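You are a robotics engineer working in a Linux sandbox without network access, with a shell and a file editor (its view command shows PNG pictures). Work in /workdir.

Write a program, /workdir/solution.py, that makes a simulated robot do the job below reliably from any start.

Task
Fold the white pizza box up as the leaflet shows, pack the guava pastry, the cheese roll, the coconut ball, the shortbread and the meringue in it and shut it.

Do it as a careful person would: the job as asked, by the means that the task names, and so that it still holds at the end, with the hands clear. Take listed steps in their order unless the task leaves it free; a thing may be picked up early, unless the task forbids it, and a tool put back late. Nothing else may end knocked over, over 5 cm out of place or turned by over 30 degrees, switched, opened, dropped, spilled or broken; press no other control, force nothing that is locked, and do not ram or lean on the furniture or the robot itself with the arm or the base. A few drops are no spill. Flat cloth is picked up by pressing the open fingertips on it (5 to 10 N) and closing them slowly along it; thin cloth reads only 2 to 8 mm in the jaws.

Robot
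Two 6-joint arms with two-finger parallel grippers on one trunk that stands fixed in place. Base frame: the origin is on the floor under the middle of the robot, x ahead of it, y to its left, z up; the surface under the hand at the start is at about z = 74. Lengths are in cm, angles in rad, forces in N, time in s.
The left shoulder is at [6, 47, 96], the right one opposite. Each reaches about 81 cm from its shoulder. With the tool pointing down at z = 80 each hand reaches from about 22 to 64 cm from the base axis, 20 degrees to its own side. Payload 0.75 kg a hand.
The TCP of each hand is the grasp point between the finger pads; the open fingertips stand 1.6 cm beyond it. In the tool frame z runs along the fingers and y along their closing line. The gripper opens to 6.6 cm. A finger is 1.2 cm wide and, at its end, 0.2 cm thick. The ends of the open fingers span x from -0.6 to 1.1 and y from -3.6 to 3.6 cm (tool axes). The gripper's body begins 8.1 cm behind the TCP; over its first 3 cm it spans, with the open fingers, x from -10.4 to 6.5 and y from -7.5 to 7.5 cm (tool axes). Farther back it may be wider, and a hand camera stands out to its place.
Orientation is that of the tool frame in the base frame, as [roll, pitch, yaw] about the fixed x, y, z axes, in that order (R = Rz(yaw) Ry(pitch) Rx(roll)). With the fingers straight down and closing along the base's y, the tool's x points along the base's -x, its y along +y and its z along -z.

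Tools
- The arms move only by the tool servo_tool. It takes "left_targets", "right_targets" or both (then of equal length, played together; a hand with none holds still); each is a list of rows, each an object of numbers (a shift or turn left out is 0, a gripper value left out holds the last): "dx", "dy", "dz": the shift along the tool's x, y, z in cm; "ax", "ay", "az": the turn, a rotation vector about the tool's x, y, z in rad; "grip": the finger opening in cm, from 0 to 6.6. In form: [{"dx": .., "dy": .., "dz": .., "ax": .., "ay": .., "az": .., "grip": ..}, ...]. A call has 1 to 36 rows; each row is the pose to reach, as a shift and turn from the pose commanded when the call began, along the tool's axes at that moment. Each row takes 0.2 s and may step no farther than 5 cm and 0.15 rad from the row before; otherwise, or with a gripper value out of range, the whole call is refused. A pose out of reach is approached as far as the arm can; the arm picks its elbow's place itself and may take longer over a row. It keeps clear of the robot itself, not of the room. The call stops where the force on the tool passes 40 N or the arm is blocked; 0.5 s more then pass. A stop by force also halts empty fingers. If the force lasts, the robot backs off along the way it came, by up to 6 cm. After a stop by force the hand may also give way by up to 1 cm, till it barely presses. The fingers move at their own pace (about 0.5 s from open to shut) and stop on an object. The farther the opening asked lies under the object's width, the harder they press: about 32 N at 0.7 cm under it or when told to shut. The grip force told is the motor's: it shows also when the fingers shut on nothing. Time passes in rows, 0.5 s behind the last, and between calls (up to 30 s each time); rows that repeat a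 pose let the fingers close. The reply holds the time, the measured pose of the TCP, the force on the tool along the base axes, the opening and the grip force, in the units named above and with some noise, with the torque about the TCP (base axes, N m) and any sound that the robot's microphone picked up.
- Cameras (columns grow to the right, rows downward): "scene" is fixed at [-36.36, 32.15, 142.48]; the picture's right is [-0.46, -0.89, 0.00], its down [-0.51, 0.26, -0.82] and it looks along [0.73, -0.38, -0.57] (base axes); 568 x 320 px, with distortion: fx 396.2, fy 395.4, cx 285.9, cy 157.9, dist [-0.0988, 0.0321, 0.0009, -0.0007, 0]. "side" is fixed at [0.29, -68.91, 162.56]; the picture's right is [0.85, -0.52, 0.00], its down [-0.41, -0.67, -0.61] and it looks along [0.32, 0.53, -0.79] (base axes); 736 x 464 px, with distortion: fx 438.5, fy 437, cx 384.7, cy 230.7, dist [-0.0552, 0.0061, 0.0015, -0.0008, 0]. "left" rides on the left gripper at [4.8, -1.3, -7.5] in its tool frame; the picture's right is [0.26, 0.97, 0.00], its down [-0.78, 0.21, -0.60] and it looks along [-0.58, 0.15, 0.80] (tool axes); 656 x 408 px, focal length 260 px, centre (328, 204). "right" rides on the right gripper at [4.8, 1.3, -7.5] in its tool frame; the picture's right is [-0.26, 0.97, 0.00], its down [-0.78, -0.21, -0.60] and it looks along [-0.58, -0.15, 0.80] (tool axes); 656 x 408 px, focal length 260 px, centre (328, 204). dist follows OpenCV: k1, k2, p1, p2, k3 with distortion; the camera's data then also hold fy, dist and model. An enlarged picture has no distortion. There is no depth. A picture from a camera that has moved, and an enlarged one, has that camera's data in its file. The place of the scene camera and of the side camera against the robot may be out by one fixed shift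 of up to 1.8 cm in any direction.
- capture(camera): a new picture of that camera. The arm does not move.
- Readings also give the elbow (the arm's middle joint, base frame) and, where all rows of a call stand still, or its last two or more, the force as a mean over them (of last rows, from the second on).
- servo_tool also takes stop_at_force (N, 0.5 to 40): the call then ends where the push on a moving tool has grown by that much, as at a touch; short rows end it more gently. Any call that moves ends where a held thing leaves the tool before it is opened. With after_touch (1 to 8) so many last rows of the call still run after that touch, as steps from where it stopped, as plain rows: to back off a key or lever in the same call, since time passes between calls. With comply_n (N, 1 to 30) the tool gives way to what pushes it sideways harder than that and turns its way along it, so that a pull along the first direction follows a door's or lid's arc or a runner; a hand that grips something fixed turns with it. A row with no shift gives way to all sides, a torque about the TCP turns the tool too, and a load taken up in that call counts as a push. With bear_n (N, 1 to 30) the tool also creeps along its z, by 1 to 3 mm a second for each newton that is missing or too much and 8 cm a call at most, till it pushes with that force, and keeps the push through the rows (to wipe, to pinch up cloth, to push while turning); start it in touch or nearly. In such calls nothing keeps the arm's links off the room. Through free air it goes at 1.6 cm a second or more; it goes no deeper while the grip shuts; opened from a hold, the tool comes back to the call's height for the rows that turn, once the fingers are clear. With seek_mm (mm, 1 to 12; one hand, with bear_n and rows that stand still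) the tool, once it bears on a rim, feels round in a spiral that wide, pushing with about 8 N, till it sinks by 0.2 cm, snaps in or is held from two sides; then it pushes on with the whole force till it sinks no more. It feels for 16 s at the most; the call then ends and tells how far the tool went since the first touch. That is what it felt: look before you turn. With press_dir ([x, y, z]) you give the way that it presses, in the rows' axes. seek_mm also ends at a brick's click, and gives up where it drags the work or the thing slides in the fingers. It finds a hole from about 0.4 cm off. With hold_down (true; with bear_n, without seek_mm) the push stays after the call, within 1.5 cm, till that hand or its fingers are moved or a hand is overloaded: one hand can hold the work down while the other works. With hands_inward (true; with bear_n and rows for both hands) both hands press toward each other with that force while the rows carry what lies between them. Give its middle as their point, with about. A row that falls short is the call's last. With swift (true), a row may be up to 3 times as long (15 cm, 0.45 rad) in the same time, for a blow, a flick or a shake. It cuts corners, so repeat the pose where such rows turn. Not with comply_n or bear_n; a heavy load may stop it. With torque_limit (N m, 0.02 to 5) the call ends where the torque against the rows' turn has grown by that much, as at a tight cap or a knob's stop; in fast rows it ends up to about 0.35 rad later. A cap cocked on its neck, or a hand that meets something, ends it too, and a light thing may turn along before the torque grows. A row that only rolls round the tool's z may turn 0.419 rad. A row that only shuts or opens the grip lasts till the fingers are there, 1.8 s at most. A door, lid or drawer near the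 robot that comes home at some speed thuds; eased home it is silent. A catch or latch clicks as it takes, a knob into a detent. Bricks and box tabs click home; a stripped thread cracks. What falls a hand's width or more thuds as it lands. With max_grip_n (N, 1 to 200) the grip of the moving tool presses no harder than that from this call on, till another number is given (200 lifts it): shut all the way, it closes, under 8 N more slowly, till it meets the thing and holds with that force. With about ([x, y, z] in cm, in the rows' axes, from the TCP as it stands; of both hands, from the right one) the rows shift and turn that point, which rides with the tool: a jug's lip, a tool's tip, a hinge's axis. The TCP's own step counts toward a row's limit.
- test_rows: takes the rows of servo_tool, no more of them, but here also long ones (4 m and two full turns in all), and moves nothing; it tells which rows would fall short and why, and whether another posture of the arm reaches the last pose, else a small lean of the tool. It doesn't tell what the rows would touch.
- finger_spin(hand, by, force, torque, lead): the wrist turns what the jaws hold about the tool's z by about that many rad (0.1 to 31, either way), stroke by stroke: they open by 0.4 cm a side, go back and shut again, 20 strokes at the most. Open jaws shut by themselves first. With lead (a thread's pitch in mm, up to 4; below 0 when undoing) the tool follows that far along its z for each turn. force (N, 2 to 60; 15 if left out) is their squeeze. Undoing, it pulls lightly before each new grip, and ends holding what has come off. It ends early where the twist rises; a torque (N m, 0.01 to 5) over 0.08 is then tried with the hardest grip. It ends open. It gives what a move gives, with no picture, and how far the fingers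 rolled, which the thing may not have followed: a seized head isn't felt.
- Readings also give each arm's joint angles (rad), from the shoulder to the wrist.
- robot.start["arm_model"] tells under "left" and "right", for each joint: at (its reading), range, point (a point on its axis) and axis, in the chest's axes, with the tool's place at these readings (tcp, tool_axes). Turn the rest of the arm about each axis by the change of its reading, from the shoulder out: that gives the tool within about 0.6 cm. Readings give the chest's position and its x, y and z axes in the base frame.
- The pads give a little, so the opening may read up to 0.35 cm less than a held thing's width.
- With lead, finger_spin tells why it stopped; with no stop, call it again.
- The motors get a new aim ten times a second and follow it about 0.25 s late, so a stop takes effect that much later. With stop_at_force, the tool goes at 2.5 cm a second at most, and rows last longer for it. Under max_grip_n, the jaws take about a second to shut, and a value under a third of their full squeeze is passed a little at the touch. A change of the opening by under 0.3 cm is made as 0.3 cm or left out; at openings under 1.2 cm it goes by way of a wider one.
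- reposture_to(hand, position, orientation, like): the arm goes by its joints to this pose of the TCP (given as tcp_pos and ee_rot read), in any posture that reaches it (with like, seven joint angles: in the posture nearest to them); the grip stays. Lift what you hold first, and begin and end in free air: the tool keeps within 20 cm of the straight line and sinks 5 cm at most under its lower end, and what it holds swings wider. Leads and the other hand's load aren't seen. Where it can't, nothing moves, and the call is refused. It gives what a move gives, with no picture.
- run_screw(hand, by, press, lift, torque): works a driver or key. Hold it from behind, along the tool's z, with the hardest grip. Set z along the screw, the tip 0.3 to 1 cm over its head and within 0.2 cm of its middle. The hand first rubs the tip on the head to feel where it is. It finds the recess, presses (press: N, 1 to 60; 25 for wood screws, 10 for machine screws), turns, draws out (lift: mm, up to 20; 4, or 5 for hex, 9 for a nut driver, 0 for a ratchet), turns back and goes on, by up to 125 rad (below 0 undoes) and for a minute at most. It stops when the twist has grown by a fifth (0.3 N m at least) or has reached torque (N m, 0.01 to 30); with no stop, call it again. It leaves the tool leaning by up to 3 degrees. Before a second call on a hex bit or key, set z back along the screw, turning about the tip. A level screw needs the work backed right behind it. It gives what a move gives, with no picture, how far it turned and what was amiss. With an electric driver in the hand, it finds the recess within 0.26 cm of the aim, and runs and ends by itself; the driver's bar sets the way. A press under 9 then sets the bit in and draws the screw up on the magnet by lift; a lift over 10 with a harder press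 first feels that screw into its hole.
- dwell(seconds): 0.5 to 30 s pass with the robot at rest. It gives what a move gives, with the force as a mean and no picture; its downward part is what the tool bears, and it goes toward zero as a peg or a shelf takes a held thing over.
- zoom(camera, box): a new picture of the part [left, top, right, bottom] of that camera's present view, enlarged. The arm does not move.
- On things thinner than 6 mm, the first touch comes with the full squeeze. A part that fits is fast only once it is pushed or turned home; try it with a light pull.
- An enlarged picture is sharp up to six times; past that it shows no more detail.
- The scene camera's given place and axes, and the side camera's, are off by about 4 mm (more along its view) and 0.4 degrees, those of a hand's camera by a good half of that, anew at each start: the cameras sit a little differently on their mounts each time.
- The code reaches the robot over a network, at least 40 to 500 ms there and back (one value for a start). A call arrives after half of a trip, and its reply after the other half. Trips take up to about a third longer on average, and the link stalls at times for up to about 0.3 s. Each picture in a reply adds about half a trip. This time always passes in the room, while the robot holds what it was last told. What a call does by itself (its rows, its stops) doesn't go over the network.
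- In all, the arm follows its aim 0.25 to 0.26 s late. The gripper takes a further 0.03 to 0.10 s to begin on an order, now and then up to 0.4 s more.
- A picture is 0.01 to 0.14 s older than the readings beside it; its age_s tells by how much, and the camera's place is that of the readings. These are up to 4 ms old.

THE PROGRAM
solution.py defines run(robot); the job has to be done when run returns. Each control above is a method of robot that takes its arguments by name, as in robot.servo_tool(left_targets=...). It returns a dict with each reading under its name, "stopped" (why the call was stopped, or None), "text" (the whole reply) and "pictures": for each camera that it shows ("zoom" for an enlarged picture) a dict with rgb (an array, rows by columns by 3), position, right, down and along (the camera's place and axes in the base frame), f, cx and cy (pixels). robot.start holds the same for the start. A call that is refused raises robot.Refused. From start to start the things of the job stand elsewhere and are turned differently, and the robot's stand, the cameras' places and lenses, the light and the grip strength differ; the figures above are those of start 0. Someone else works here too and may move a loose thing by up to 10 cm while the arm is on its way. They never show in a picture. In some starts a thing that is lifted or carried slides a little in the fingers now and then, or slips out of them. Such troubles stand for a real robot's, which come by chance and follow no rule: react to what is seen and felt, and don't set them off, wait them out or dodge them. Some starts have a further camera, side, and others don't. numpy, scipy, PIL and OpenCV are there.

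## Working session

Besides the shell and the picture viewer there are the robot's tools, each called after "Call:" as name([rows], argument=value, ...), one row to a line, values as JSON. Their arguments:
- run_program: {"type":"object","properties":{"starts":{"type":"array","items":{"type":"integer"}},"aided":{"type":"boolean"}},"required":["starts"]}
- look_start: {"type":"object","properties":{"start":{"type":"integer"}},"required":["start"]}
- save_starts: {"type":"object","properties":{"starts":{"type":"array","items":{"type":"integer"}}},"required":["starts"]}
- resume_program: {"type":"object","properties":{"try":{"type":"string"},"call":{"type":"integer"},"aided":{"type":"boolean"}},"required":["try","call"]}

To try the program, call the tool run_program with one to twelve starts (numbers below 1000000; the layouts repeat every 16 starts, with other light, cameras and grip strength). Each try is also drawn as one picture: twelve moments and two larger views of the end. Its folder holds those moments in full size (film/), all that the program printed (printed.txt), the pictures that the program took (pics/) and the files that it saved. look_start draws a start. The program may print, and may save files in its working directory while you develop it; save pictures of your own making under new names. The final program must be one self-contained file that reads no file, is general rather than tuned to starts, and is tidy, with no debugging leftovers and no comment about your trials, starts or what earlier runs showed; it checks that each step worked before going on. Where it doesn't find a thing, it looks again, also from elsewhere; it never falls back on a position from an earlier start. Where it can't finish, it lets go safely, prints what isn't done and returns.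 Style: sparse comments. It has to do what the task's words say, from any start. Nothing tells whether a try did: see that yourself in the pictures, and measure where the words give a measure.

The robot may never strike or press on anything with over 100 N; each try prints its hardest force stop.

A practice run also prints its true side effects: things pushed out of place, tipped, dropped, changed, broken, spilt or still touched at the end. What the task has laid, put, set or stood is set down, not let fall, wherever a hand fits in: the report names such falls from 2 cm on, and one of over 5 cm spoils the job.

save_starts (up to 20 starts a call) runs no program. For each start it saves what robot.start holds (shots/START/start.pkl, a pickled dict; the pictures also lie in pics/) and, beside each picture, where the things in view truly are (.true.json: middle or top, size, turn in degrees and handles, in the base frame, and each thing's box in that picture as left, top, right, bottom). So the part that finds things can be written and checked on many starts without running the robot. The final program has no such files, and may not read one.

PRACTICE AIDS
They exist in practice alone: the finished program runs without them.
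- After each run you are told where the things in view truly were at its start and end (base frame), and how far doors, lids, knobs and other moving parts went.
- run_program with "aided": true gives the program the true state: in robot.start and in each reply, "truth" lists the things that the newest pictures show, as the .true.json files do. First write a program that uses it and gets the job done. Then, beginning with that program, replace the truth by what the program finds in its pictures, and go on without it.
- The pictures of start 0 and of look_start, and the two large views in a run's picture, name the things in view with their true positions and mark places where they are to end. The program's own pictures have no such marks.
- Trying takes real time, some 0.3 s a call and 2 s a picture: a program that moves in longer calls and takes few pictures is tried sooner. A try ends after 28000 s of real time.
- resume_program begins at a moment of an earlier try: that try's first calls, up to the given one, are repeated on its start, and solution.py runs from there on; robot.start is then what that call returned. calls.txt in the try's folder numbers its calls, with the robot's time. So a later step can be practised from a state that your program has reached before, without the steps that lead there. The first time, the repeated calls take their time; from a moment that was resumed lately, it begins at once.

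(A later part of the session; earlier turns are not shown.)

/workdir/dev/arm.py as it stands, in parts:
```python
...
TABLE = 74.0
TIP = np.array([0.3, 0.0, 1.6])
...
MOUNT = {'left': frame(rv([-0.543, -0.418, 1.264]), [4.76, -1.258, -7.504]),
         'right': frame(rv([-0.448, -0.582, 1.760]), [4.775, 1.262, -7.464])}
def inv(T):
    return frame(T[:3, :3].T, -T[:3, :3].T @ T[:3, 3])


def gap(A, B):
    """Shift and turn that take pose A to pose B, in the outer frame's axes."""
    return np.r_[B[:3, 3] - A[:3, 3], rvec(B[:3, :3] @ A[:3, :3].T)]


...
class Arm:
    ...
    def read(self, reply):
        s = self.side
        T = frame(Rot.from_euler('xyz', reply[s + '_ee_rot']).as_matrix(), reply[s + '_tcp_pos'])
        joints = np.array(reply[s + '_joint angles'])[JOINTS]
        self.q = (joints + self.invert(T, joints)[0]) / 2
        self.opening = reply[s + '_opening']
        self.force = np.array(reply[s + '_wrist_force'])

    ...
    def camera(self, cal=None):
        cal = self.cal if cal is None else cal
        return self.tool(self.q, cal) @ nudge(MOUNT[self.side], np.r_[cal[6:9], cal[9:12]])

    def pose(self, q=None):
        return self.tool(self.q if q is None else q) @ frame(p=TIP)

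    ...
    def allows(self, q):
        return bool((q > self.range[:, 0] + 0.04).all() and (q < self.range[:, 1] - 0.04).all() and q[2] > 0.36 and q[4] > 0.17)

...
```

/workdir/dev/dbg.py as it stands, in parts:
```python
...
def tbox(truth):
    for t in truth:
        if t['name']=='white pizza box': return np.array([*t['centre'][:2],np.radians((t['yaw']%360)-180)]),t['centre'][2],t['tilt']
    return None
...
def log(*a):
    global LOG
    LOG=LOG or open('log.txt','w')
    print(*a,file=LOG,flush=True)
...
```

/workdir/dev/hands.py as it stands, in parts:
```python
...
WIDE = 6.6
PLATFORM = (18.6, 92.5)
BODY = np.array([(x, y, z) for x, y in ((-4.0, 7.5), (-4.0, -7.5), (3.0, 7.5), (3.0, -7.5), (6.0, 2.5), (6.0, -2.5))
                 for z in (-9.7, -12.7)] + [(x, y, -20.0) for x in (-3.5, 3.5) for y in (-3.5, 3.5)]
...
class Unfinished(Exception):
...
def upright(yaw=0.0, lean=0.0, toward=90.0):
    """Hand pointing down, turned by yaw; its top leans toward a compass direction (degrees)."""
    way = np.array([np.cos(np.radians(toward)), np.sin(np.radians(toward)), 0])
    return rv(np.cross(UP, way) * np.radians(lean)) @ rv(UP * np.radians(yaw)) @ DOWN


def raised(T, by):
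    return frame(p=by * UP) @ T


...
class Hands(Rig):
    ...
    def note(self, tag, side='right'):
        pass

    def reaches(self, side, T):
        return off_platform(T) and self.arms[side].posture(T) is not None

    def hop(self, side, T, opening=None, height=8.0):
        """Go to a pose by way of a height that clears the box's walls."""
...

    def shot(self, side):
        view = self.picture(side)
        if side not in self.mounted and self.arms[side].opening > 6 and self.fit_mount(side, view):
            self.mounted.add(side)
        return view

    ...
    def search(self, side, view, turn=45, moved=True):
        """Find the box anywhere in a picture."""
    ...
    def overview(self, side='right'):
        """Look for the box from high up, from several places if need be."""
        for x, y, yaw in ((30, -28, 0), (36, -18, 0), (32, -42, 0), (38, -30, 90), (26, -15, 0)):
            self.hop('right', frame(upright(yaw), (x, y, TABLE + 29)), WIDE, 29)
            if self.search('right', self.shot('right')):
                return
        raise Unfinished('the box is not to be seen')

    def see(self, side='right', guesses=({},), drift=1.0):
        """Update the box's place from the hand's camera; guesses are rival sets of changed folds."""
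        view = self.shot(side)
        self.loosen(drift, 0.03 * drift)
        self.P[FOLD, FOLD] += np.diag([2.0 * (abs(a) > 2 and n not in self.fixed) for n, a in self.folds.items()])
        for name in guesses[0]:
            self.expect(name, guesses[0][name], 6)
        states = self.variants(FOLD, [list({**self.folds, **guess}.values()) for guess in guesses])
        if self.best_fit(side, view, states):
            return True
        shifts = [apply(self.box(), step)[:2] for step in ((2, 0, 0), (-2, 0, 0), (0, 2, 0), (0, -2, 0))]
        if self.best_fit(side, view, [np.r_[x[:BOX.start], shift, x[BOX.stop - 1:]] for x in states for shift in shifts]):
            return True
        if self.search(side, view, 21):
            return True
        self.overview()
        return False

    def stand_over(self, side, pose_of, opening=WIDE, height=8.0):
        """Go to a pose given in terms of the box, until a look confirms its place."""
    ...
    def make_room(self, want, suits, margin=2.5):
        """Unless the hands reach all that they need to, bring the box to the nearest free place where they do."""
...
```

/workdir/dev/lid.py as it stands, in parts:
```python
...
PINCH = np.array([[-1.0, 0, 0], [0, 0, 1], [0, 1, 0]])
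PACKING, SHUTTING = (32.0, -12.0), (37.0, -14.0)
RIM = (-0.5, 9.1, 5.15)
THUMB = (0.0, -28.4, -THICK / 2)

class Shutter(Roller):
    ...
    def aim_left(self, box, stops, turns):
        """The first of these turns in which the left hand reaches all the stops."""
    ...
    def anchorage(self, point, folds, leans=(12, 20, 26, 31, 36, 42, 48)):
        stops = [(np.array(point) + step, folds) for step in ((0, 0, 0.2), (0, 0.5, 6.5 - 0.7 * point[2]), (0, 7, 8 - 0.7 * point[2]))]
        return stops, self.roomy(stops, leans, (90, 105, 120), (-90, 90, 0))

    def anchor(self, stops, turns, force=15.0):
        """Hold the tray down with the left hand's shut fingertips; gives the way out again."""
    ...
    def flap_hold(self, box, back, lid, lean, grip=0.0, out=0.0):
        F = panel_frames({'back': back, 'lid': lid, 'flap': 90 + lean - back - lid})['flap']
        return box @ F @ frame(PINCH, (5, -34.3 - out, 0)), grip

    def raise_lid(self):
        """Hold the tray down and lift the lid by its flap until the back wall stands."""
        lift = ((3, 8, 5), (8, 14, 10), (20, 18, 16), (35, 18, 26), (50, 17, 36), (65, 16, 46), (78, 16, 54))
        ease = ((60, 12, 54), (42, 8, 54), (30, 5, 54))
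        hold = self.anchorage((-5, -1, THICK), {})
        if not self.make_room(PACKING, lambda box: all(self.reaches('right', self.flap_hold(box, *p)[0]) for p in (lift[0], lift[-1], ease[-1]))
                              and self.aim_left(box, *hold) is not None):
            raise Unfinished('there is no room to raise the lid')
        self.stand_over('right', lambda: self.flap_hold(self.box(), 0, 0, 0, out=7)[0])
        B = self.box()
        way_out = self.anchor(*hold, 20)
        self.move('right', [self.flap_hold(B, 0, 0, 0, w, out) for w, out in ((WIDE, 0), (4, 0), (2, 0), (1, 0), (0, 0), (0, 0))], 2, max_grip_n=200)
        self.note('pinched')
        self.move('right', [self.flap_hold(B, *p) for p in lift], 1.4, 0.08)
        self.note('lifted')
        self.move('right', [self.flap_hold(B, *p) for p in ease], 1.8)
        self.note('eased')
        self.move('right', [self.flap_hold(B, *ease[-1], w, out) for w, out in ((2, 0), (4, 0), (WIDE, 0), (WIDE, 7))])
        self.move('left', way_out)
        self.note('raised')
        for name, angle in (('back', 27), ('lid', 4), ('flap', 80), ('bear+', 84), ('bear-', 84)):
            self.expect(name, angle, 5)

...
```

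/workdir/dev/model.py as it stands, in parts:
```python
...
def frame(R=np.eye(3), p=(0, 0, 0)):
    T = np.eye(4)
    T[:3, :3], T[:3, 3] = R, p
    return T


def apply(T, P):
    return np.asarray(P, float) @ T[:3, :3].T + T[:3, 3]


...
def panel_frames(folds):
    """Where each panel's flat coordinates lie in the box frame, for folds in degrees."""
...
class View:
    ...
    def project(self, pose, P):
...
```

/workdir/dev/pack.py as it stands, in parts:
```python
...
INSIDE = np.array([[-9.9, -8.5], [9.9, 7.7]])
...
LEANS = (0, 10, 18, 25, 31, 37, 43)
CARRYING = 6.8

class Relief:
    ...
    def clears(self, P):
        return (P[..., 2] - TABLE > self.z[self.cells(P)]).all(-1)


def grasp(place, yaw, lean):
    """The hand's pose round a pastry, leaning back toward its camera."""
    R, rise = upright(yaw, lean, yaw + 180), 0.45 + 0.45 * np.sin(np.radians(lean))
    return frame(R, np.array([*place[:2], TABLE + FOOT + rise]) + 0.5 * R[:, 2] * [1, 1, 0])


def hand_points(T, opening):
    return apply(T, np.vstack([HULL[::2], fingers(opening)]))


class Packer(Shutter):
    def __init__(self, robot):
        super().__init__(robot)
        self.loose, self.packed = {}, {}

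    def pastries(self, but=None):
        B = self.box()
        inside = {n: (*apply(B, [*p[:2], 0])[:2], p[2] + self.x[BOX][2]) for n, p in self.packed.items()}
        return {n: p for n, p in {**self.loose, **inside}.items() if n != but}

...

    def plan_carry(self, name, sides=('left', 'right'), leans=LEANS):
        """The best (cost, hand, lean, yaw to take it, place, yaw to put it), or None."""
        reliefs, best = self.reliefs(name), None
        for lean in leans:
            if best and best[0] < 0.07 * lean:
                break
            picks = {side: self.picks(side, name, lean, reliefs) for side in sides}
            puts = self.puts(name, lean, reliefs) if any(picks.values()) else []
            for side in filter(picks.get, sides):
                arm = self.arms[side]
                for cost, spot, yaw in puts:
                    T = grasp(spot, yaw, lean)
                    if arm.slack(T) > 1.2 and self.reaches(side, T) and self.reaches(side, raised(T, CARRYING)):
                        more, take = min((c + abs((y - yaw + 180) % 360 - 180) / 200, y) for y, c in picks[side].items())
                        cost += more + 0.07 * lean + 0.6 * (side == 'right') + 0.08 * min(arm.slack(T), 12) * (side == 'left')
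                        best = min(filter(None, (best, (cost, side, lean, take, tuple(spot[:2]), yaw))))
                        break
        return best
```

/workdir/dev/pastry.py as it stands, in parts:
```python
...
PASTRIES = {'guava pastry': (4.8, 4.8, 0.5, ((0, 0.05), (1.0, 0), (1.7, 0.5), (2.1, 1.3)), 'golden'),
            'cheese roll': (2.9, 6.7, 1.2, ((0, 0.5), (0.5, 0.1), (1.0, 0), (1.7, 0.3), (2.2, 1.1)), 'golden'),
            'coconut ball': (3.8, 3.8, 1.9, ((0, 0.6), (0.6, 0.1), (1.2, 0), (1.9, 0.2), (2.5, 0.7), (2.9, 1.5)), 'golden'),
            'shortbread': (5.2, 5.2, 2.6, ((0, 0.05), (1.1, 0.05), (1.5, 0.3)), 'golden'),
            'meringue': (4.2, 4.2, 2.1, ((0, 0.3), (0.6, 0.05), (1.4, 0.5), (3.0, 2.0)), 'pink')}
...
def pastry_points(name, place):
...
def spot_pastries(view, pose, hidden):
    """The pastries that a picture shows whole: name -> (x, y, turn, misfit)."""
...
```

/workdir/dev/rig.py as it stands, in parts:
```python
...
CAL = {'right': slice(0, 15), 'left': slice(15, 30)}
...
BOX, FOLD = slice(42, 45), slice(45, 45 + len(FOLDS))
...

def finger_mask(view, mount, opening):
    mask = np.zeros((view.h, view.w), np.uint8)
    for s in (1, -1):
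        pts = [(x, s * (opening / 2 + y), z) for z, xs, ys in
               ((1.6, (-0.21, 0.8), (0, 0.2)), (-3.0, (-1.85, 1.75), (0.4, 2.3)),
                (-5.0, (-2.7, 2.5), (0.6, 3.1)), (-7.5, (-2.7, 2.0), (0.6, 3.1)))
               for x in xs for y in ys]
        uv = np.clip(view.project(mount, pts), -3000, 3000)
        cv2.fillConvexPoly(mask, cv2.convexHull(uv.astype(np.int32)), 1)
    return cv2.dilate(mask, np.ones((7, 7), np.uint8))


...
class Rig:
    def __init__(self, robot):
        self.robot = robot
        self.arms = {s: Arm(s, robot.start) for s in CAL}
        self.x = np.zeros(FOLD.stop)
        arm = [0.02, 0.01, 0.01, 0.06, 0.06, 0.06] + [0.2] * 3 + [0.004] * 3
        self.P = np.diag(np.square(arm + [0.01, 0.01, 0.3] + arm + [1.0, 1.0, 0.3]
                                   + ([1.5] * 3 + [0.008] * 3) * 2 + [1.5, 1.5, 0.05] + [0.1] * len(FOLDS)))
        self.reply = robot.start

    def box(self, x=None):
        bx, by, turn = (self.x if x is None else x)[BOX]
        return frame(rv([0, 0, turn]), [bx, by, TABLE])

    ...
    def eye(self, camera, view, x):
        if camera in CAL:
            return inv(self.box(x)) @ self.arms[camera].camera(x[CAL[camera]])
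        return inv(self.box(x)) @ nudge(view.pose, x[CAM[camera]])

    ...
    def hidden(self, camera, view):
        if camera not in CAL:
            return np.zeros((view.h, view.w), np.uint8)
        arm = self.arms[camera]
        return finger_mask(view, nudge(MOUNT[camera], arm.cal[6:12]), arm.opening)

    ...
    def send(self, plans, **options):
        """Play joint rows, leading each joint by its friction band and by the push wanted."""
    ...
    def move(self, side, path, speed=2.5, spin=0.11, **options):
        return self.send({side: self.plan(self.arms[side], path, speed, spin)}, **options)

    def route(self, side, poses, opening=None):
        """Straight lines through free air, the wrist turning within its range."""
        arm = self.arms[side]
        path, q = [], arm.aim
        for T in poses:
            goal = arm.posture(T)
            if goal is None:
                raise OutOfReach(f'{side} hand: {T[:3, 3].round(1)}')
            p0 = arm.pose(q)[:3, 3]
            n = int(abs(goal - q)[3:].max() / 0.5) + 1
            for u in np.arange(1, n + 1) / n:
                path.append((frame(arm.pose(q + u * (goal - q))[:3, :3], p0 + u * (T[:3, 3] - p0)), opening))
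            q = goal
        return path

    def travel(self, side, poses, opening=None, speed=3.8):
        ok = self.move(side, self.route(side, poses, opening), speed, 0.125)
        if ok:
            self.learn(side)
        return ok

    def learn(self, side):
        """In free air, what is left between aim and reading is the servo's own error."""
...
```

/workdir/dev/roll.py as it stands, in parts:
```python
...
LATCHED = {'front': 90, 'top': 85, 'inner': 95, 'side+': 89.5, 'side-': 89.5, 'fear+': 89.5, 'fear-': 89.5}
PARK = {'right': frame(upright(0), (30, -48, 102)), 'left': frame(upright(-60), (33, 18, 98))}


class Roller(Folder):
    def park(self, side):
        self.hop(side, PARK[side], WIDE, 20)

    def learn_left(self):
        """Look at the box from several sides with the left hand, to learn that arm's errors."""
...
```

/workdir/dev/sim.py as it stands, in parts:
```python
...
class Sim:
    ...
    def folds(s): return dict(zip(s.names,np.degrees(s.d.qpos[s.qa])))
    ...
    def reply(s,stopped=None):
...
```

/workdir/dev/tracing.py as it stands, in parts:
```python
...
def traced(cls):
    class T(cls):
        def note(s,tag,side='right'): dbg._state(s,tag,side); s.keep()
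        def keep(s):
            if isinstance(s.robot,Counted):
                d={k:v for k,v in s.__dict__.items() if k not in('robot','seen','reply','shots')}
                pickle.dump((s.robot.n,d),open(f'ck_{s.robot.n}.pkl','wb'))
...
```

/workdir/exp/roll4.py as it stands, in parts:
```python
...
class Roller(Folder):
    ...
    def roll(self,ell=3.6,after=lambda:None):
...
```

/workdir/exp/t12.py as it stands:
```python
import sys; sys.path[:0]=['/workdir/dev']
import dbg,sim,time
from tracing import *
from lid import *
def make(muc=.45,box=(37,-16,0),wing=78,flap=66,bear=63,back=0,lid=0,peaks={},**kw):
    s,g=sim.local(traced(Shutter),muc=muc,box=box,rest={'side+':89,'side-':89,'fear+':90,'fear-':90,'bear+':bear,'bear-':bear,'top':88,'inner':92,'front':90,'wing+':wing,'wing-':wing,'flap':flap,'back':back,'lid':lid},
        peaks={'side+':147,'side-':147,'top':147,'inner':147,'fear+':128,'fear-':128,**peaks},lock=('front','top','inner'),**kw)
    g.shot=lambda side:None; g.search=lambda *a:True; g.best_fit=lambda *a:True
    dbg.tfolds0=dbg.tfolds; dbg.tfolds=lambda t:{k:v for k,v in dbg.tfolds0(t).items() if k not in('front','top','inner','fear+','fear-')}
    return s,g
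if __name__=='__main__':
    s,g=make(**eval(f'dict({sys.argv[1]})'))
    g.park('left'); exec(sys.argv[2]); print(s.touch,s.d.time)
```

```bash
cd /workdir; python3 - <<'E'
s=open('/workdir/dev/pack.py').read()
a=s.index("    def plan_carry(")
s=s[:a]+'''    def first_put(self, side, lean, puts):
        """The cheapest of these puts that a hand reaches."""
        for cost, spot, yaw in puts:
            T = grasp(spot, yaw, lean)
            slack = self.arms[side].slack(T)
            if slack > 1.2 and self.reaches(side, T) and self.reaches(side, raised(T, CARRYING)):
                return cost + (0.08 * min(slack, 12) if side == 'left' else 0.8), spot, yaw
        return None

    def plan_carry(self, name, relay=None):
        """The best hand, lean and yaw to take a pastry with, and where and at what yaw to put it."""
        reliefs, plans = self.reliefs(name), []
        for lean in LEANS:
            if plans and min(p[0] for p in plans) < 0.07 * lean:
                break
            picks = {side: self.picks(side, name, lean, reliefs) for side in CAL}
            if relay is not None:
                puts = [(0, relay, yaw) for yaw in range(0, 360, 15)
                        if reliefs[1].clears(np.vstack([hand_points(grasp(relay, yaw, lean), WIDE), pastry_points(name, (*relay, np.radians(yaw - 90)))]))]
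            else:
                puts = self.puts(name, lean, reliefs) if any(picks.values()) else []
            for side in filter(picks.get, CAL):
                put = self.first_put(side, lean, puts)
                if put:
                    more, yaw = min((c + abs((y - put[2] + 180) % 360 - 180) / 200, y) for y, c in picks[side].items())
                    plans.append((put[0] + more + 0.07 * lean, side, lean, yaw, *put[1:]))
        return min(plans, key=lambda p: p[0])[1:] if plans else None

    def spot(self, side, view=None):
        """Note the pastries that a hand's camera shows, in the box or outside it."""
        view = view or self.shot(side)
        seen = spot_pastries(view, self.arms[side].camera(), self.hidden(side, view))
        for name, place in list(seen.items()):
            if place[3] > 0.22 and any(np.linalg.norm(place[:2] - p[:2]) < 2 for p in self.pastries(name).values()):
                del seen[name]
                continue
            for other, p in self.pastries().items():
                if other == name or np.linalg.norm(place[:2] - p[:2]) < 2:
                    self.loose.pop(other, None), self.packed.pop(other, None)
            P = apply(inv(self.box()), pastry_points(name, place))[:, :2]
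            if ((P > INSIDE[0] - 0.6) & (P < INSIDE[1] + 0.6)).all():
                self.packed[name] = np.r_[P.mean(0), place[2] - self.x[BOX][2]]
            else:
                self.loose[name] = place[:3]
        self.note_seen(side, seen)
        return seen

    def note_seen(self, side, seen):
        pass

    def use(self, side):
        """Get the other hand out of the way."""
        other = 'left' if side == 'right' else 'right'
        if np.linalg.norm(self.arms[other].pose()[:3, 3] - PARK[other][:3, 3]) > 5:
            self.park(other)

    def look_at(self, side, point, turn=0.0, distance=31.0):
        """Point a hand's camera at a place on the table, if the arm can."""
        x, y = np.array(point) - self.arms[side].point[1][:2]
        yaw = np.degrees(np.arctan2(y, x))
        for lean in (0, 12, 24):
            R = upright(yaw + turn, lean, yaw + 180)
            T = frame(R, np.array([*point, TABLE]) - R @ (MOUNT[side][:3, 3] - TIP + distance * np.array([-0.3, 0, 0.95])))
            if self.arms[side].slack(T) > 3 and self.reaches(side, T):
                self.use(side)
                self.hop(side, T, WIDE, 18)
                return True
        return False

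    def find_pastries(self):
        """Look over the table, and in and round the box, until every pastry is accounted for."""
        middle = self.x[BOX][:2]
        places = [('left', p) for p in ((44, 13), (54, 6), (36, 24), (54, 22), middle + [0, 13])]
        places += [('right', middle + d) for d in ((0, 0), (14, 4), (-6, 10), (16, -14), (-4, -22))]
        for turn, distance in ((0, 31), (70, 27), (-70, 24)):
            for side, point in places:
                if len(self.pastries()) == len(PASTRIES):
                    return
                if self.look_at(side, point, turn, distance):
                    self.spot(side)

    def close_in(self, side, name, lean, yaw, trust):
        """Stand over a pastry and measure it. Gives the pose to grasp it in, or None if it isn't there."""
        first = self.loose[name]
        period = np.pi / (1 + (name == 'guava pastry')) if 2 * PASTRIES[name][2] != PASTRIES[name][1] else 1e-3

        def aim():
            turned = (self.loose[name][2] - first[2] + period / 2) % period - period / 2
            return grasp(self.loose[name], yaw + np.degrees(turned), lean), abs(turned)

        for back in (9.0, 4.8, 9.0):
            self.hop(side, aim()[0] @ frame(p=[0, 0, -back]), WIDE, 8 * (back > 5))
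            seen = name in self.spot(side)
            if not seen and back > 5 and not trust:
                self.loose.pop(name, None)
            if name not in self.loose or np.linalg.norm((self.loose[name] - first)[:2]) > 2 or aim()[1] > 0.3:
                return None
            if seen and back < 5:
                break
        return aim()[0]

    def reach_down(self, side, above, T, opening=None):
        self.move(side, [(above, opening)], 2)
        self.learn(side)
        return self.move(side, [(above, opening), (T, opening)], 1.2)

    def set_down(self, side, T):
        arm = self.arms[side]
        self.reach_down(side, raised(T, 1.5), T)
        held = arm.opening > 1.2
        opening = min(WIDE, arm.opening + 0.9)
        self.note('down', side)
        self.move(side, [(T, opening)] * 3 + [(raised(T, 2), opening), (raised(T, CARRYING), opening)], 1.5)
        self.load = None
        return held

    def carry(self, name, plan, trust, relay=False):
        side, lean, take, spot, yaw = plan
        arm, (width, length, *_) = self.arms[side], PASTRIES[name]
        self.use(side)
        T = self.close_in(side, name, lean, take, trust)
        if T is None or not self.reaches(side, T):
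            return
        self.reach_down(side, T @ frame(p=[0, 0, -3.5]), T, min(WIDE, width + 1.8))
        self.move(side, [(T, 0)] * 11, max_grip_n=GENTLE)
        self.note('taken', side)
        origin = self.loose.pop(name)
        if not 1.2 < arm.opening < min(6.3, width + 1.3):
            self.move(side, [(T, WIDE)] * 3 + [(raised(T, CARRYING), WIDE)])
            return
        self.move(side, [(raised(T, 1), 0), (raised(T, CARRYING), 0)], 1.5)
        self.load = side
        for attempt in range(4):
            if arm.opening > 1.2:
                self.hop(side, raised(grasp(spot, yaw, lean), CARRYING + 7 * (attempt == 2)), None, CARRYING)
            self.note('carried', side)
            if arm.opening < 1.2:
                self.load = None
                return
            B = self.box()
            if not relay and not self.glance(side, drift=0.5):
                continue
            moved = np.linalg.norm(gap(B, self.box()) * [1, 1, 0, 0, 0, 10]) > 1.2
            if not moved:
                place = self.box() @ inv(B) @ grasp(spot, yaw, lean)
                if self.set_down(side, place) and not relay:
                    self.packed[name] = np.r_[apply(inv(B), [*spot[:2], 0])[:2], np.radians(yaw - 90) - self.x[BOX][2]]
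                    self.vacated.append(origin[:2])
                self.hop(side, raised(place, CARRYING + 4), WIDE)
                self.spot(side)
                return
            put = self.first_put(side, lean, self.puts(name, lean, self.reliefs(name)))
            if put is None:
                break
            _, spot, yaw = put
        self.hop(side, raised(T, CARRYING), None, CARRYING)
        self.set_down(side, T)
        self.park('left')
        self.overview()

    def check_packed(self):
        """Look into the box; a pastry that doesn't show there is looked for outside."""
        seen = set()
        for turn in (0, 60, -60):
            if seen != set(PASTRIES) and self.look_at('right', self.x[BOX][:2], turn, 29) and self.see():
                seen |= set(self.spot('right', self.seen[0]))
        doubtful = {n: self.packed.pop(n) for n in set(self.packed) - seen}
        self.find_pastries()
        self.packed.update({n: p for n, p in doubtful.items() if n not in self.pastries()})
        return not self.loose

    def pack(self):
        tries = dict.fromkeys(PASTRIES, 0)
        for _ in range(22):
            if len(self.packed) == len(PASTRIES) and self.check_packed():
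                return
            self.find_pastries()
            shoulder = self.arms['left'].point[1][:2]
            names = sorted(self.loose, key=lambda n: -max(60, np.linalg.norm(self.loose[n][:2] - shoulder)) - PASTRIES[n][1] + 3 * tries[n])
            name, plan = next(((n, p) for n in names for p in [self.plan_carry(n)] if p), (None, None))
            relay = plan is None
            if relay:
                spots = sorted(self.vacated, key=lambda p: np.linalg.norm(p - self.arms['right'].point[1][:2]))
                name, plan = next(((n, p) for n in names for s in spots[:3] if np.linalg.norm(s - self.loose[n][:2]) > 4
                                   for p in [self.plan_carry(n, s)] if p), (None, None))
            if plan is None:
                break
            self.note(f'plan {name} {plan[:2]} {plan[2]:.0f} {plan[4]:.0f} {np.round(plan[3][:2], 1)}')
            self.carry(name, plan, tries[name] % 3 == 2, relay)
            tries[name] += 1
        if len(self.packed) < len(PASTRIES):
            raise Unfinished('not packed: ' + ', '.join(n for n in PASTRIES if n not in self.packed))
'''
s=s.replace("CARRYING = 6.8","CARRYING, GENTLE = 6.0, 3.0").replace("self.loose, self.packed = {}, {}","self.loose, self.packed, self.vacated = {}, {}, []")
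s=s.replace("inside = {n: (*apply(B, [*p[:2], 0])[:2], p[2] + self.x[BOX][2]) for n, p in self.packed.items()}","inside = {n: np.r_[apply(B, [*p[:2], 0])[:2], p[2] + self.x[BOX][2]] for n, p in self.packed.items()}")
open('/workdir/dev/pack.py','w').write(s)

s=open('/workdir/dev/pastry.py').read()
s=s.replace("""            if not (12 < middle[0] < 78 and -60 < middle[1] < 44 and np.ptp(P, axis=0).max() < 10) or np.median(bright[inside]) < 4.4 \\
                    or np.percentile(red[inside], 80) < 0.04 or (colour == 'pink' and np.median(colours['golden'][inside]) > 0.26):
                continue
""","""            near = 12 < middle[0] < 78 and -60 < middle[1] < 44 and np.linalg.norm(middle - eye[:2]) < 1.5 * (eye[2] - level)
            warm = np.median(bright[inside]) > 4.4 and np.percentile(red[inside], 80) > 0.04
            if not (near and warm) or np.ptp(P, axis=0).max() > 10 or (colour == 'pink' and np.median(colours['golden'][inside]) > 0.26):
                continue
""")
open('/workdir/dev/pastry.py','w').write(s)

s=open('/workdir/dev/hands.py').read()
s=s.replace('''    def see(self, side='right', guesses=({},), drift=1.0):
''','''    def glance(self, side='right', guesses=({},), drift=1.0):
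''')
s=s.replace('''        if self.search(side, view, 21):
            return True
        self.overview()
        return False
''','''        return self.search(side, view, 21)

    def see(self, *args, **more):
        if self.glance(*args, **more):
            return True
        self.overview()
        return False
''')
s=s.replace("PLATFORM = (18.6, 92.5)\n","PLATFORM = (18.6, 92.5)\n")
s=s.replace('''def raised(T, by):''','''PARK = {'right': frame(upright(0), (30, -48, 102)), 'left': frame(upright(-50), (31, 27, 100))}


def raised(T, by):''')
s=s.replace('''    def shot(self, side):''','''    def park(self, side):
        self.hop(side, PARK[side], WIDE, 20)

    def shot(self, side):''')
open('/workdir/dev/hands.py','w').write(s)
s=open('/workdir/dev/roll.py').read()
s=s.replace("PARK = {'right': frame(upright(0), (30, -48, 102)), 'left': frame(upright(-60), (33, 18, 98))}\n","").replace('''    def park(self, side):
        self.hop(side, PARK[side], WIDE, 20)

''','')
open('/workdir/dev/roll.py','w').write(s)

s=open('/workdir/dev/rig.py').read()
s=s.replace("def finger_mask(view, mount, opening):\n    mask = np.zeros((view.h, view.w), np.uint8)\n","""def finger_mask(view, mount, opening, loaded=False):
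    mask = np.zeros((view.h, view.w), np.uint8)
    if loaded:
        uv = view.project(mount, [(x, y * opening / 2, z) for x in (-3, 3.2) for y in (-1, 1) for z in (-0.8, 2)])
        cv2.fillConvexPoly(mask, cv2.convexHull(uv.astype(np.int32)), 1)
""")
s=s.replace("arm.cal[6:12]), arm.opening)","arm.cal[6:12]), arm.opening, self.load == camera)")
s=s.replace("        self.reply = robot.start\n","        self.reply = robot.start\n        self.load = None\n")
s=s.replace('''        ok = self.move(side, self.route(side, poses, opening), speed, 0.125)
''','''        arm = self.arms[side]
        try:
            rows = self.plan(arm, self.route(side, poses, opening), speed, 0.125)
        except OutOfReach:
            rows = self.plan(arm, self.route(side, poses, opening, False), speed, 0.125)
        ok = self.send({side: rows})
''')
s=s.replace('''    def route(self, side, poses, opening=None):
        """Straight lines through free air, the wrist turning within its range."""''','''    def route(self, side, poses, opening=None, straight=True):
        """Straight lines or the joints' own arcs through free air, the wrist turning within its range."""''')
s=s.replace('''            n = int(abs(goal - q)[3:].max() / 0.5) + 1
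            for u in np.arange(1, n + 1) / n:
                path.append((frame(arm.pose(q + u * (goal - q))[:3, :3], p0 + u * (T[:3, 3] - p0)), opening))
''','''            n = int(abs(goal - q)[3:].max() / 0.5 if straight else abs(goal - q).max() / 0.1) + 1
            for u in np.arange(1, n + 1) / n:
                P = arm.pose(q + u * (goal - q))
                path.append((frame(P[:3, :3], p0 + u * (T[:3, 3] - p0)) if straight else P, opening))
''')
open('/workdir/dev/rig.py','w').write(s)

s=open('/workdir/dev/tracing.py').read()
s=s.replace("        def keep(s):","""        def note_seen(s,side,seen):
            T={t['name']:t for t in s.reply.get('truth',[])}; b=tbox(s.reply.get('truth',[])); o=s.x[BOX][:2]-b[0][:2] if b else getattr(s,'o',np.zeros(2)); s.o=o
            log(f'   spot {side[0]} #{s.robot.n}',' | '.join(f'{n[:3]}{"*"*(n in s.packed)} ({p[0]:.1f} {p[1]:.1f} {np.degrees(p[2]):.0f}) m{p[3]:.2f}'+(' e(%.1f %.1f)'%tuple(p[:2]-o-T[n]['centre'][:2]) if n in T else '') for n,p in seen.items()))
        def keep(s):""")
open('/workdir/dev/tracing.py','w').write(s)
E
grep -n "def look_at\|def see\|def glance" dev/*.py
```

```text
dev/hands.py:159:    def glance(self, side='right', guesses=({},), drift=1.0):
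dev/hands.py:174:    def see(self, *args, **more):
dev/pack.py:146:    def look_at(self, side, point, turn=0.0, distance=31.0):
```

```bash
cd /workdir; python3 - <<'E'
s=open('dev/lid.py').read()
a=s.index("    def raise_lid(")
s=s[:a]+'''    def lift_path(self, box):
        """(back, lid, lean) up and down again, with as much lean as the wrist allows."""
        for lean in (54, 49, 44):
            up = [(3, 8, 5), (8, 14, 10), (20, 18, 16), (35, 18, 26), (50, 17, 35), (lean + 24, 16, lean)]
            down = [(50, 10, lean), (36, 6, lean), (25, 4, lean)]
            if all(self.reaches('right', self.flap_hold(box, *p)[0]) for p in (up[-1], up[0], down[0], down[-1])):
                return up, down
        return None

    def see_lid(self, guesses):
        back = guesses[0]['back'] < 60
        self.use('right')
        self.hop('right', self.box() @ frame(upright(0), (-2, -6, 27) if back else (-6, 0, 27)), WIDE, 27)
        if not self.see('right', guesses):
            self.see_lid(guesses[:1])

    def raise_lid(self):
        """Hold the tray down and lift the lid by its flap until the back wall stands."""
        hold = self.anchorage((-5, -1, THICK), {})
        for _ in range(4):
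            if not self.make_room(PACKING, lambda box: self.lift_path(box) and self.aim_left(box, *hold) is not None, 2.0):
                raise Unfinished('there is no room to raise the lid')
            rest = self.folds['back'], self.folds['lid'], max(0, self.folds['back'] + self.folds['lid'] - 5)
            self.stand_over('right', lambda: self.flap_hold(self.box(), *rest, out=7)[0])
            B, path = self.box(), self.lift_path(self.box())
            if path is None:
                continue
            up, down = path
            way_out = self.anchor(*hold, 20)
            self.move('right', [self.flap_hold(B, *rest, w, out) for w, out in ((WIDE, 0), (4, 0), (2, 0), (1, 0), (0, 0), (0, 0))], 2, max_grip_n=200)
            self.note('pinched')
            if self.move('right', [self.flap_hold(B, *p) for p in up if sum(p[:2]) > sum(rest[:2])], 1.4, 0.08):
                self.note('lifted')
                self.move('right', [self.flap_hold(B, *p) for p in down], 1.8)
            T = self.arms['right'].pose(self.arms['right'].aim)
            self.move('right', [(T, 2), (T, 4), (T, WIDE), (T @ frame(p=[0, 0, -7]), WIDE)])
            self.move('left', way_out)
            self.note('raised')
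            self.see_lid([{'back': a, 'lid': 4, 'flap': 80} for a in (25, 12, 38, 0)])
            if self.folds['back'] + self.folds['lid'] > 17:
                return
        raise Unfinished('the lid does not stay up')

    def behind_lid(self, box, back, lid, force=0.0):
        """The shut fingertips on the lid's outer face."""
        pitch = np.interp(back + lid, [35, 70, 120, 150], [68, 62, 50, 30])
        F = panel_frames({'back': back, 'lid': lid})['lid']
        return box @ frame(upright(0, pitch, -90), apply(F, THUMB)), 0.0, np.r_[-force * UP, 0, 0, 0]

    def before_flap(self, box, R, lid, flap):
        """The shut fingertips on the flap's outer face near its edge, but above the rim."""
        F = panel_frames({'back': 90, 'lid': lid - 3, 'flap': flap})['flap']
        p = apply(F, [RIM[0], -36.0, -THICK / 2]) + [0, 0.43, -0.25]
        return frame(R, apply(box, [*p[:2], max(p[2], 5.9)])), 0.0

    def bring_lid_down(self):
        """The right hand pushes the lid over while the left holds the tray, then tucks the flap in."""
        B, rest, over = self.box(), np.array([15.0, 1.0]), np.array([88.0, 33.0])
        way_out = self.anchor(*self.anchorage(RIM, {'back': 88, 'lid': 50}, (30, 36, 42)), 14)
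        self.hop('right', frame(p=-8 * B[:3, 1]) @ self.behind_lid(B, *rest)[0], 0, 23)
        self.note('behind')
        self.move('right', [self.behind_lid(B, *(rest + u * (over - rest))) for u in np.linspace(0, 1, 14)], 1.5)
        self.note('over')
        self.move('right', [self.behind_lid(B, 88, lid) for lid in (42, 50, 58, 67)], 0.7)
        self.note('wings')
        tip = way_out[0][0]
        self.move('left', [(tip, 0), (frame(p=B[:3, 1] + UP) @ tip, 0)] + [self.before_flap(B, tip[:3, :3], 67, a) for a in (65, 85, 99)], 0.8)
        self.note('tucked', 'left')
        lids = np.linspace(67, 84, 16)
        self.send({'right': self.plan(self.arms['right'], [self.behind_lid(B, 88, a) for a in lids]),
                   'left': self.plan(self.arms['left'], [self.before_flap(B, tip[:3, :3], a, 99) for a in lids])})
        self.note('lowered')
        self.move('left', [(frame(p=2 * B[:3, 1] + UP) @ tip, 0), way_out[-1]])
        self.move('right', [self.behind_lid(B, 88, 90)] + [self.behind_lid(B, 88, 90, 8)] * 3, 0.5)
        self.note('pressed')
        T = self.behind_lid(B, 88, 90)[0]
        self.move('right', [(raised(T, by), 0) for by in (0, 1, 2, 3, 5, 7)], 1.0)
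        self.move('right', [(frame(p=-8 * B[:3, 1] + 18 * UP) @ T, WIDE)])
        self.note('shut')

    def shut_lid(self):
        for _ in range(4):
            self.bring_lid_down()
            self.see_lid([dict(zip(('back', 'lid', 'flap', 'wing+', 'wing-'), (*a, 87, 87)))
                          for a in ((89, 90, 90), (87, 80, 80), (87, 82, 45), (80, 60, 80), (65, 35, 80), (40, 12, 80))])
            self.note('seen')
            if self.folds['back'] + self.folds['lid'] > 174:
                return
        raise Unfinished('the lid does not stay shut')
'''
s=s.replace("THUMB = (0.0, -28.4, -THICK / 2)","THUMB = (0.0, -28.4, -0.3)").replace("PACKING, SHUTTING = (32.0, -12.0), (37.0, -14.0)","PACKING = (32.0, -8.0)")
open('dev/lid.py','w').write(s)
s=open('dev/pack.py').read()
a=s.index("    def use(self"); b=s.index("    def look_at(")
use=s[a:b]; s=s[:a]+s[b:]
open('dev/pack.py','w').write(s)
s=open('dev/hands.py').read()
s=s.replace("    def shot(self, side):",use+"    def shot(self, side):")
s=s.replace('''        """Look for the box from high up, from several places if need be."""
''','''        """Look for the box from high up, from several places if need be."""
        if self.arms['left'].pose()[1, 3] < 12 and self.arms['left'].opening > 6:
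            self.park('left')
''')
open('dev/hands.py','w').write(s)
E
python3 exp/t12.py "box=(32,-9,0),bear=84,wing=83,flap=83,load=0" "g.see();g.raise_lid();g.see();g.shut_lid()" | cut -c1-250
```

```text
anchor (-90, 12, 90) #4 t10 l (-5.0 -0.9 0.4) (-5.0 -0.9 0.4) e(0.0 0.1 -0.1) F(4 -10 22) w0.00/0 box(32.0 -9.0 -0.0 0.0 0.0) flap=83 side+=89 side-=89 bear+=84 bear-=84 wing+=83 wing-=83
pinched   #5 t13 r (5.0 -32.7 1.7) (5.0 -33.0 1.7) e(0.0 -0.1 -0.0) F(3 1 7) w0.28/13 box(32.0 -9.0 -0.0 0.0 0.0) flap=87 side+=89 side-=89 bear+=84 bear-=84 wing+=83 wing-=83
lifted    #6 t19 r (5.0 -12.2 23.8) (5.0 -12.4 24.0) e(-0.0 0.0 -0.0) F(-12 -17 -5) w0.28/13 box(32.0 -9.0 -0.0 0.0 0.0) back=71 lid=12 flap=56 side+=89 side-=89 bear+=88 bear-=88 wing+=83 wing-=83
raised    #9 t26 r (5.0 -21.6 15.0) (5.0 -26.4 19.6) e(0.0 0.1 0.1) F(-3 -4 -5) w6.60/0 box(32.0 -9.0 -0.0 0.0 0.0) back=16 lid=-3 flap=82 side+=89 side-=89 bear+=84 bear-=84 wing+=83 wing-=83
anchor (-90, 12, 90) #14 t40 l (-5.0 -0.9 0.4) (-5.0 -0.9 0.4) e(0.0 0.1 -0.1) F(5 -11 22) w0.00/0 box(32.0 -9.0 -0.0 0.0 0.0) back=16 lid=-3 flap=82 side+=89 side-=89 bear+=84 bear-=84 wing+=83 wing-=83
pinched   #15 t42 r (5.0 -31.9 6.8) (5.0 -32.2 6.9) e(-0.0 -0.1 -0.0) F(2 1 7) w0.27/13 box(32.0 -9.0 -0.0 0.0 0.0) back=16 lid=-3 flap=83 side+=89 side-=89 bear+=84 bear-=84 wing+=83 wing-=83
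lifted    #16 t47 r (5.0 -12.2 23.8) (5.0 -12.4 24.0) e(-0.0 -0.0 -0.1) F(-12 -17 -5) w0.28/13 box(32.0 -9.0 -0.0 0.0 0.0) back=71 lid=12 flap=56 side+=89 side-=89 bear+=88 bear-=88 wing+=83 wing-=83
raised    #19 t54 r (5.0 -21.7 14.9) (5.0 -26.4 19.5) e(0.0 0.1 0.1) F(-2 -4 -5) w6.60/0 box(32.0 -9.0 -0.0 0.0 0.0) back=16 lid=-3 flap=82 side+=89 side-=89 bear+=84 bear-=84 wing+=83 wing-=83
anchor (-90, 12, 90) #24 t68 l (-5.0 -0.9 0.4) (-5.0 -0.9 0.4) e(0.0 0.1 -0.1) F(5 -11 22) w0.00/0 box(32.0 -9.0 -0.0 0.0 0.0) back=16 lid=-3 flap=82 side+=89 side-=89 bear+=84 bear-=84 wing+=83 wing-=83
pinched   #25 t70 r (5.0 -31.9 6.8) (5.0 -32.2 6.9) e(-0.0 -0.0 -0.0) F(2 1 7) w0.27/13 box(32.0 -9.0 -0.0 0.0 0.0) back=16 lid=-3 flap=83 side+=89 side-=89 bear+=84 bear-=84 wing+=83 wing-=83
lifted    #26 t75 r (5.0 -12.2 23.8) (5.0 -12.4 24.0) e(-0.0 -0.0 -0.1) F(-12 -17 -5) w0.28/13 box(32.0 -9.0 -0.1 0.0 0.0) back=71 lid=12 flap=56 side+=89 side-=89 bear+=88 bear-=88 wing+=83 wing-=83
raised    #29 t83 r (5.1 -21.7 14.9) (5.0 -26.4 19.5) e(0.0 0.1 0.0) F(-2 -4 -5) w6.60/0 box(32.0 -9.0 -0.0 0.0 0.0) back=16 lid=-3 flap=82 side+=89 side-=89 bear+=84 bear-=84 wing+=83 wing-=83
anchor (-90, 12, 90) #34 t97 l (-5.0 -0.9 0.4) (-5.0 -0.9 0.4) e(0.0 0.1 -0.1) F(5 -11 22) w0.00/0 box(32.0 -9.0 -0.0 0.0 0.0) back=16 lid=-3 flap=82 side+=89 side-=89 bear+=84 bear-=84 wing+=83 wing-=83
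pinched   #35 t99 r (5.0 -31.9 6.8) (5.0 -32.2 6.9) e(-0.0 -0.0 -0.0) F(2 1 7) w0.27/13 box(32.0 -9.0 -0.0 0.0 0.0) back=16 lid=-3 flap=83 side+=89 side-=89 bear+=84 bear-=84 wing+=83 wing-=83
lifted    #36 t104 r (5.0 -12.2 23.8) (5.0 -12.4 24.0) e(-0.0 -0.0 -0.1) F(-12 -17 -5) w0.28/13 box(32.0 -9.0 -0.1 0.0 0.0) back=71 lid=12 flap=56 side+=89 side-=89 bear+=88 bear-=88 wing+=83 wing-=83
raised    #39 t111 r (5.1 -21.7 14.9) (5.0 -26.4 19.5) e(0.0 0.1 0.0) F(-2 -4 -5) w6.60/0 box(32.0 -9.0 -0.0 0.0 0.0) back=16 lid=-3 flap=82 side+=89 side-=89 bear+=84 bear-=84 wing+=83 wing-=83Traceback (most recent call last):
  File "/workdir/exp/t12.py", line 13, in <module>
    g.park('left'); exec(sys.argv[2]); print(s.touch,s.d.time)
                    ~~~~^^^^^^^^^^^^^
  File "<string>", line 1, in <module>
  File "/workdir/dev/lid.py", line 97, in raise_lid
    raise Unfinished('the lid does not stay up')
hands.Unfinished: the lid does not stay up
```

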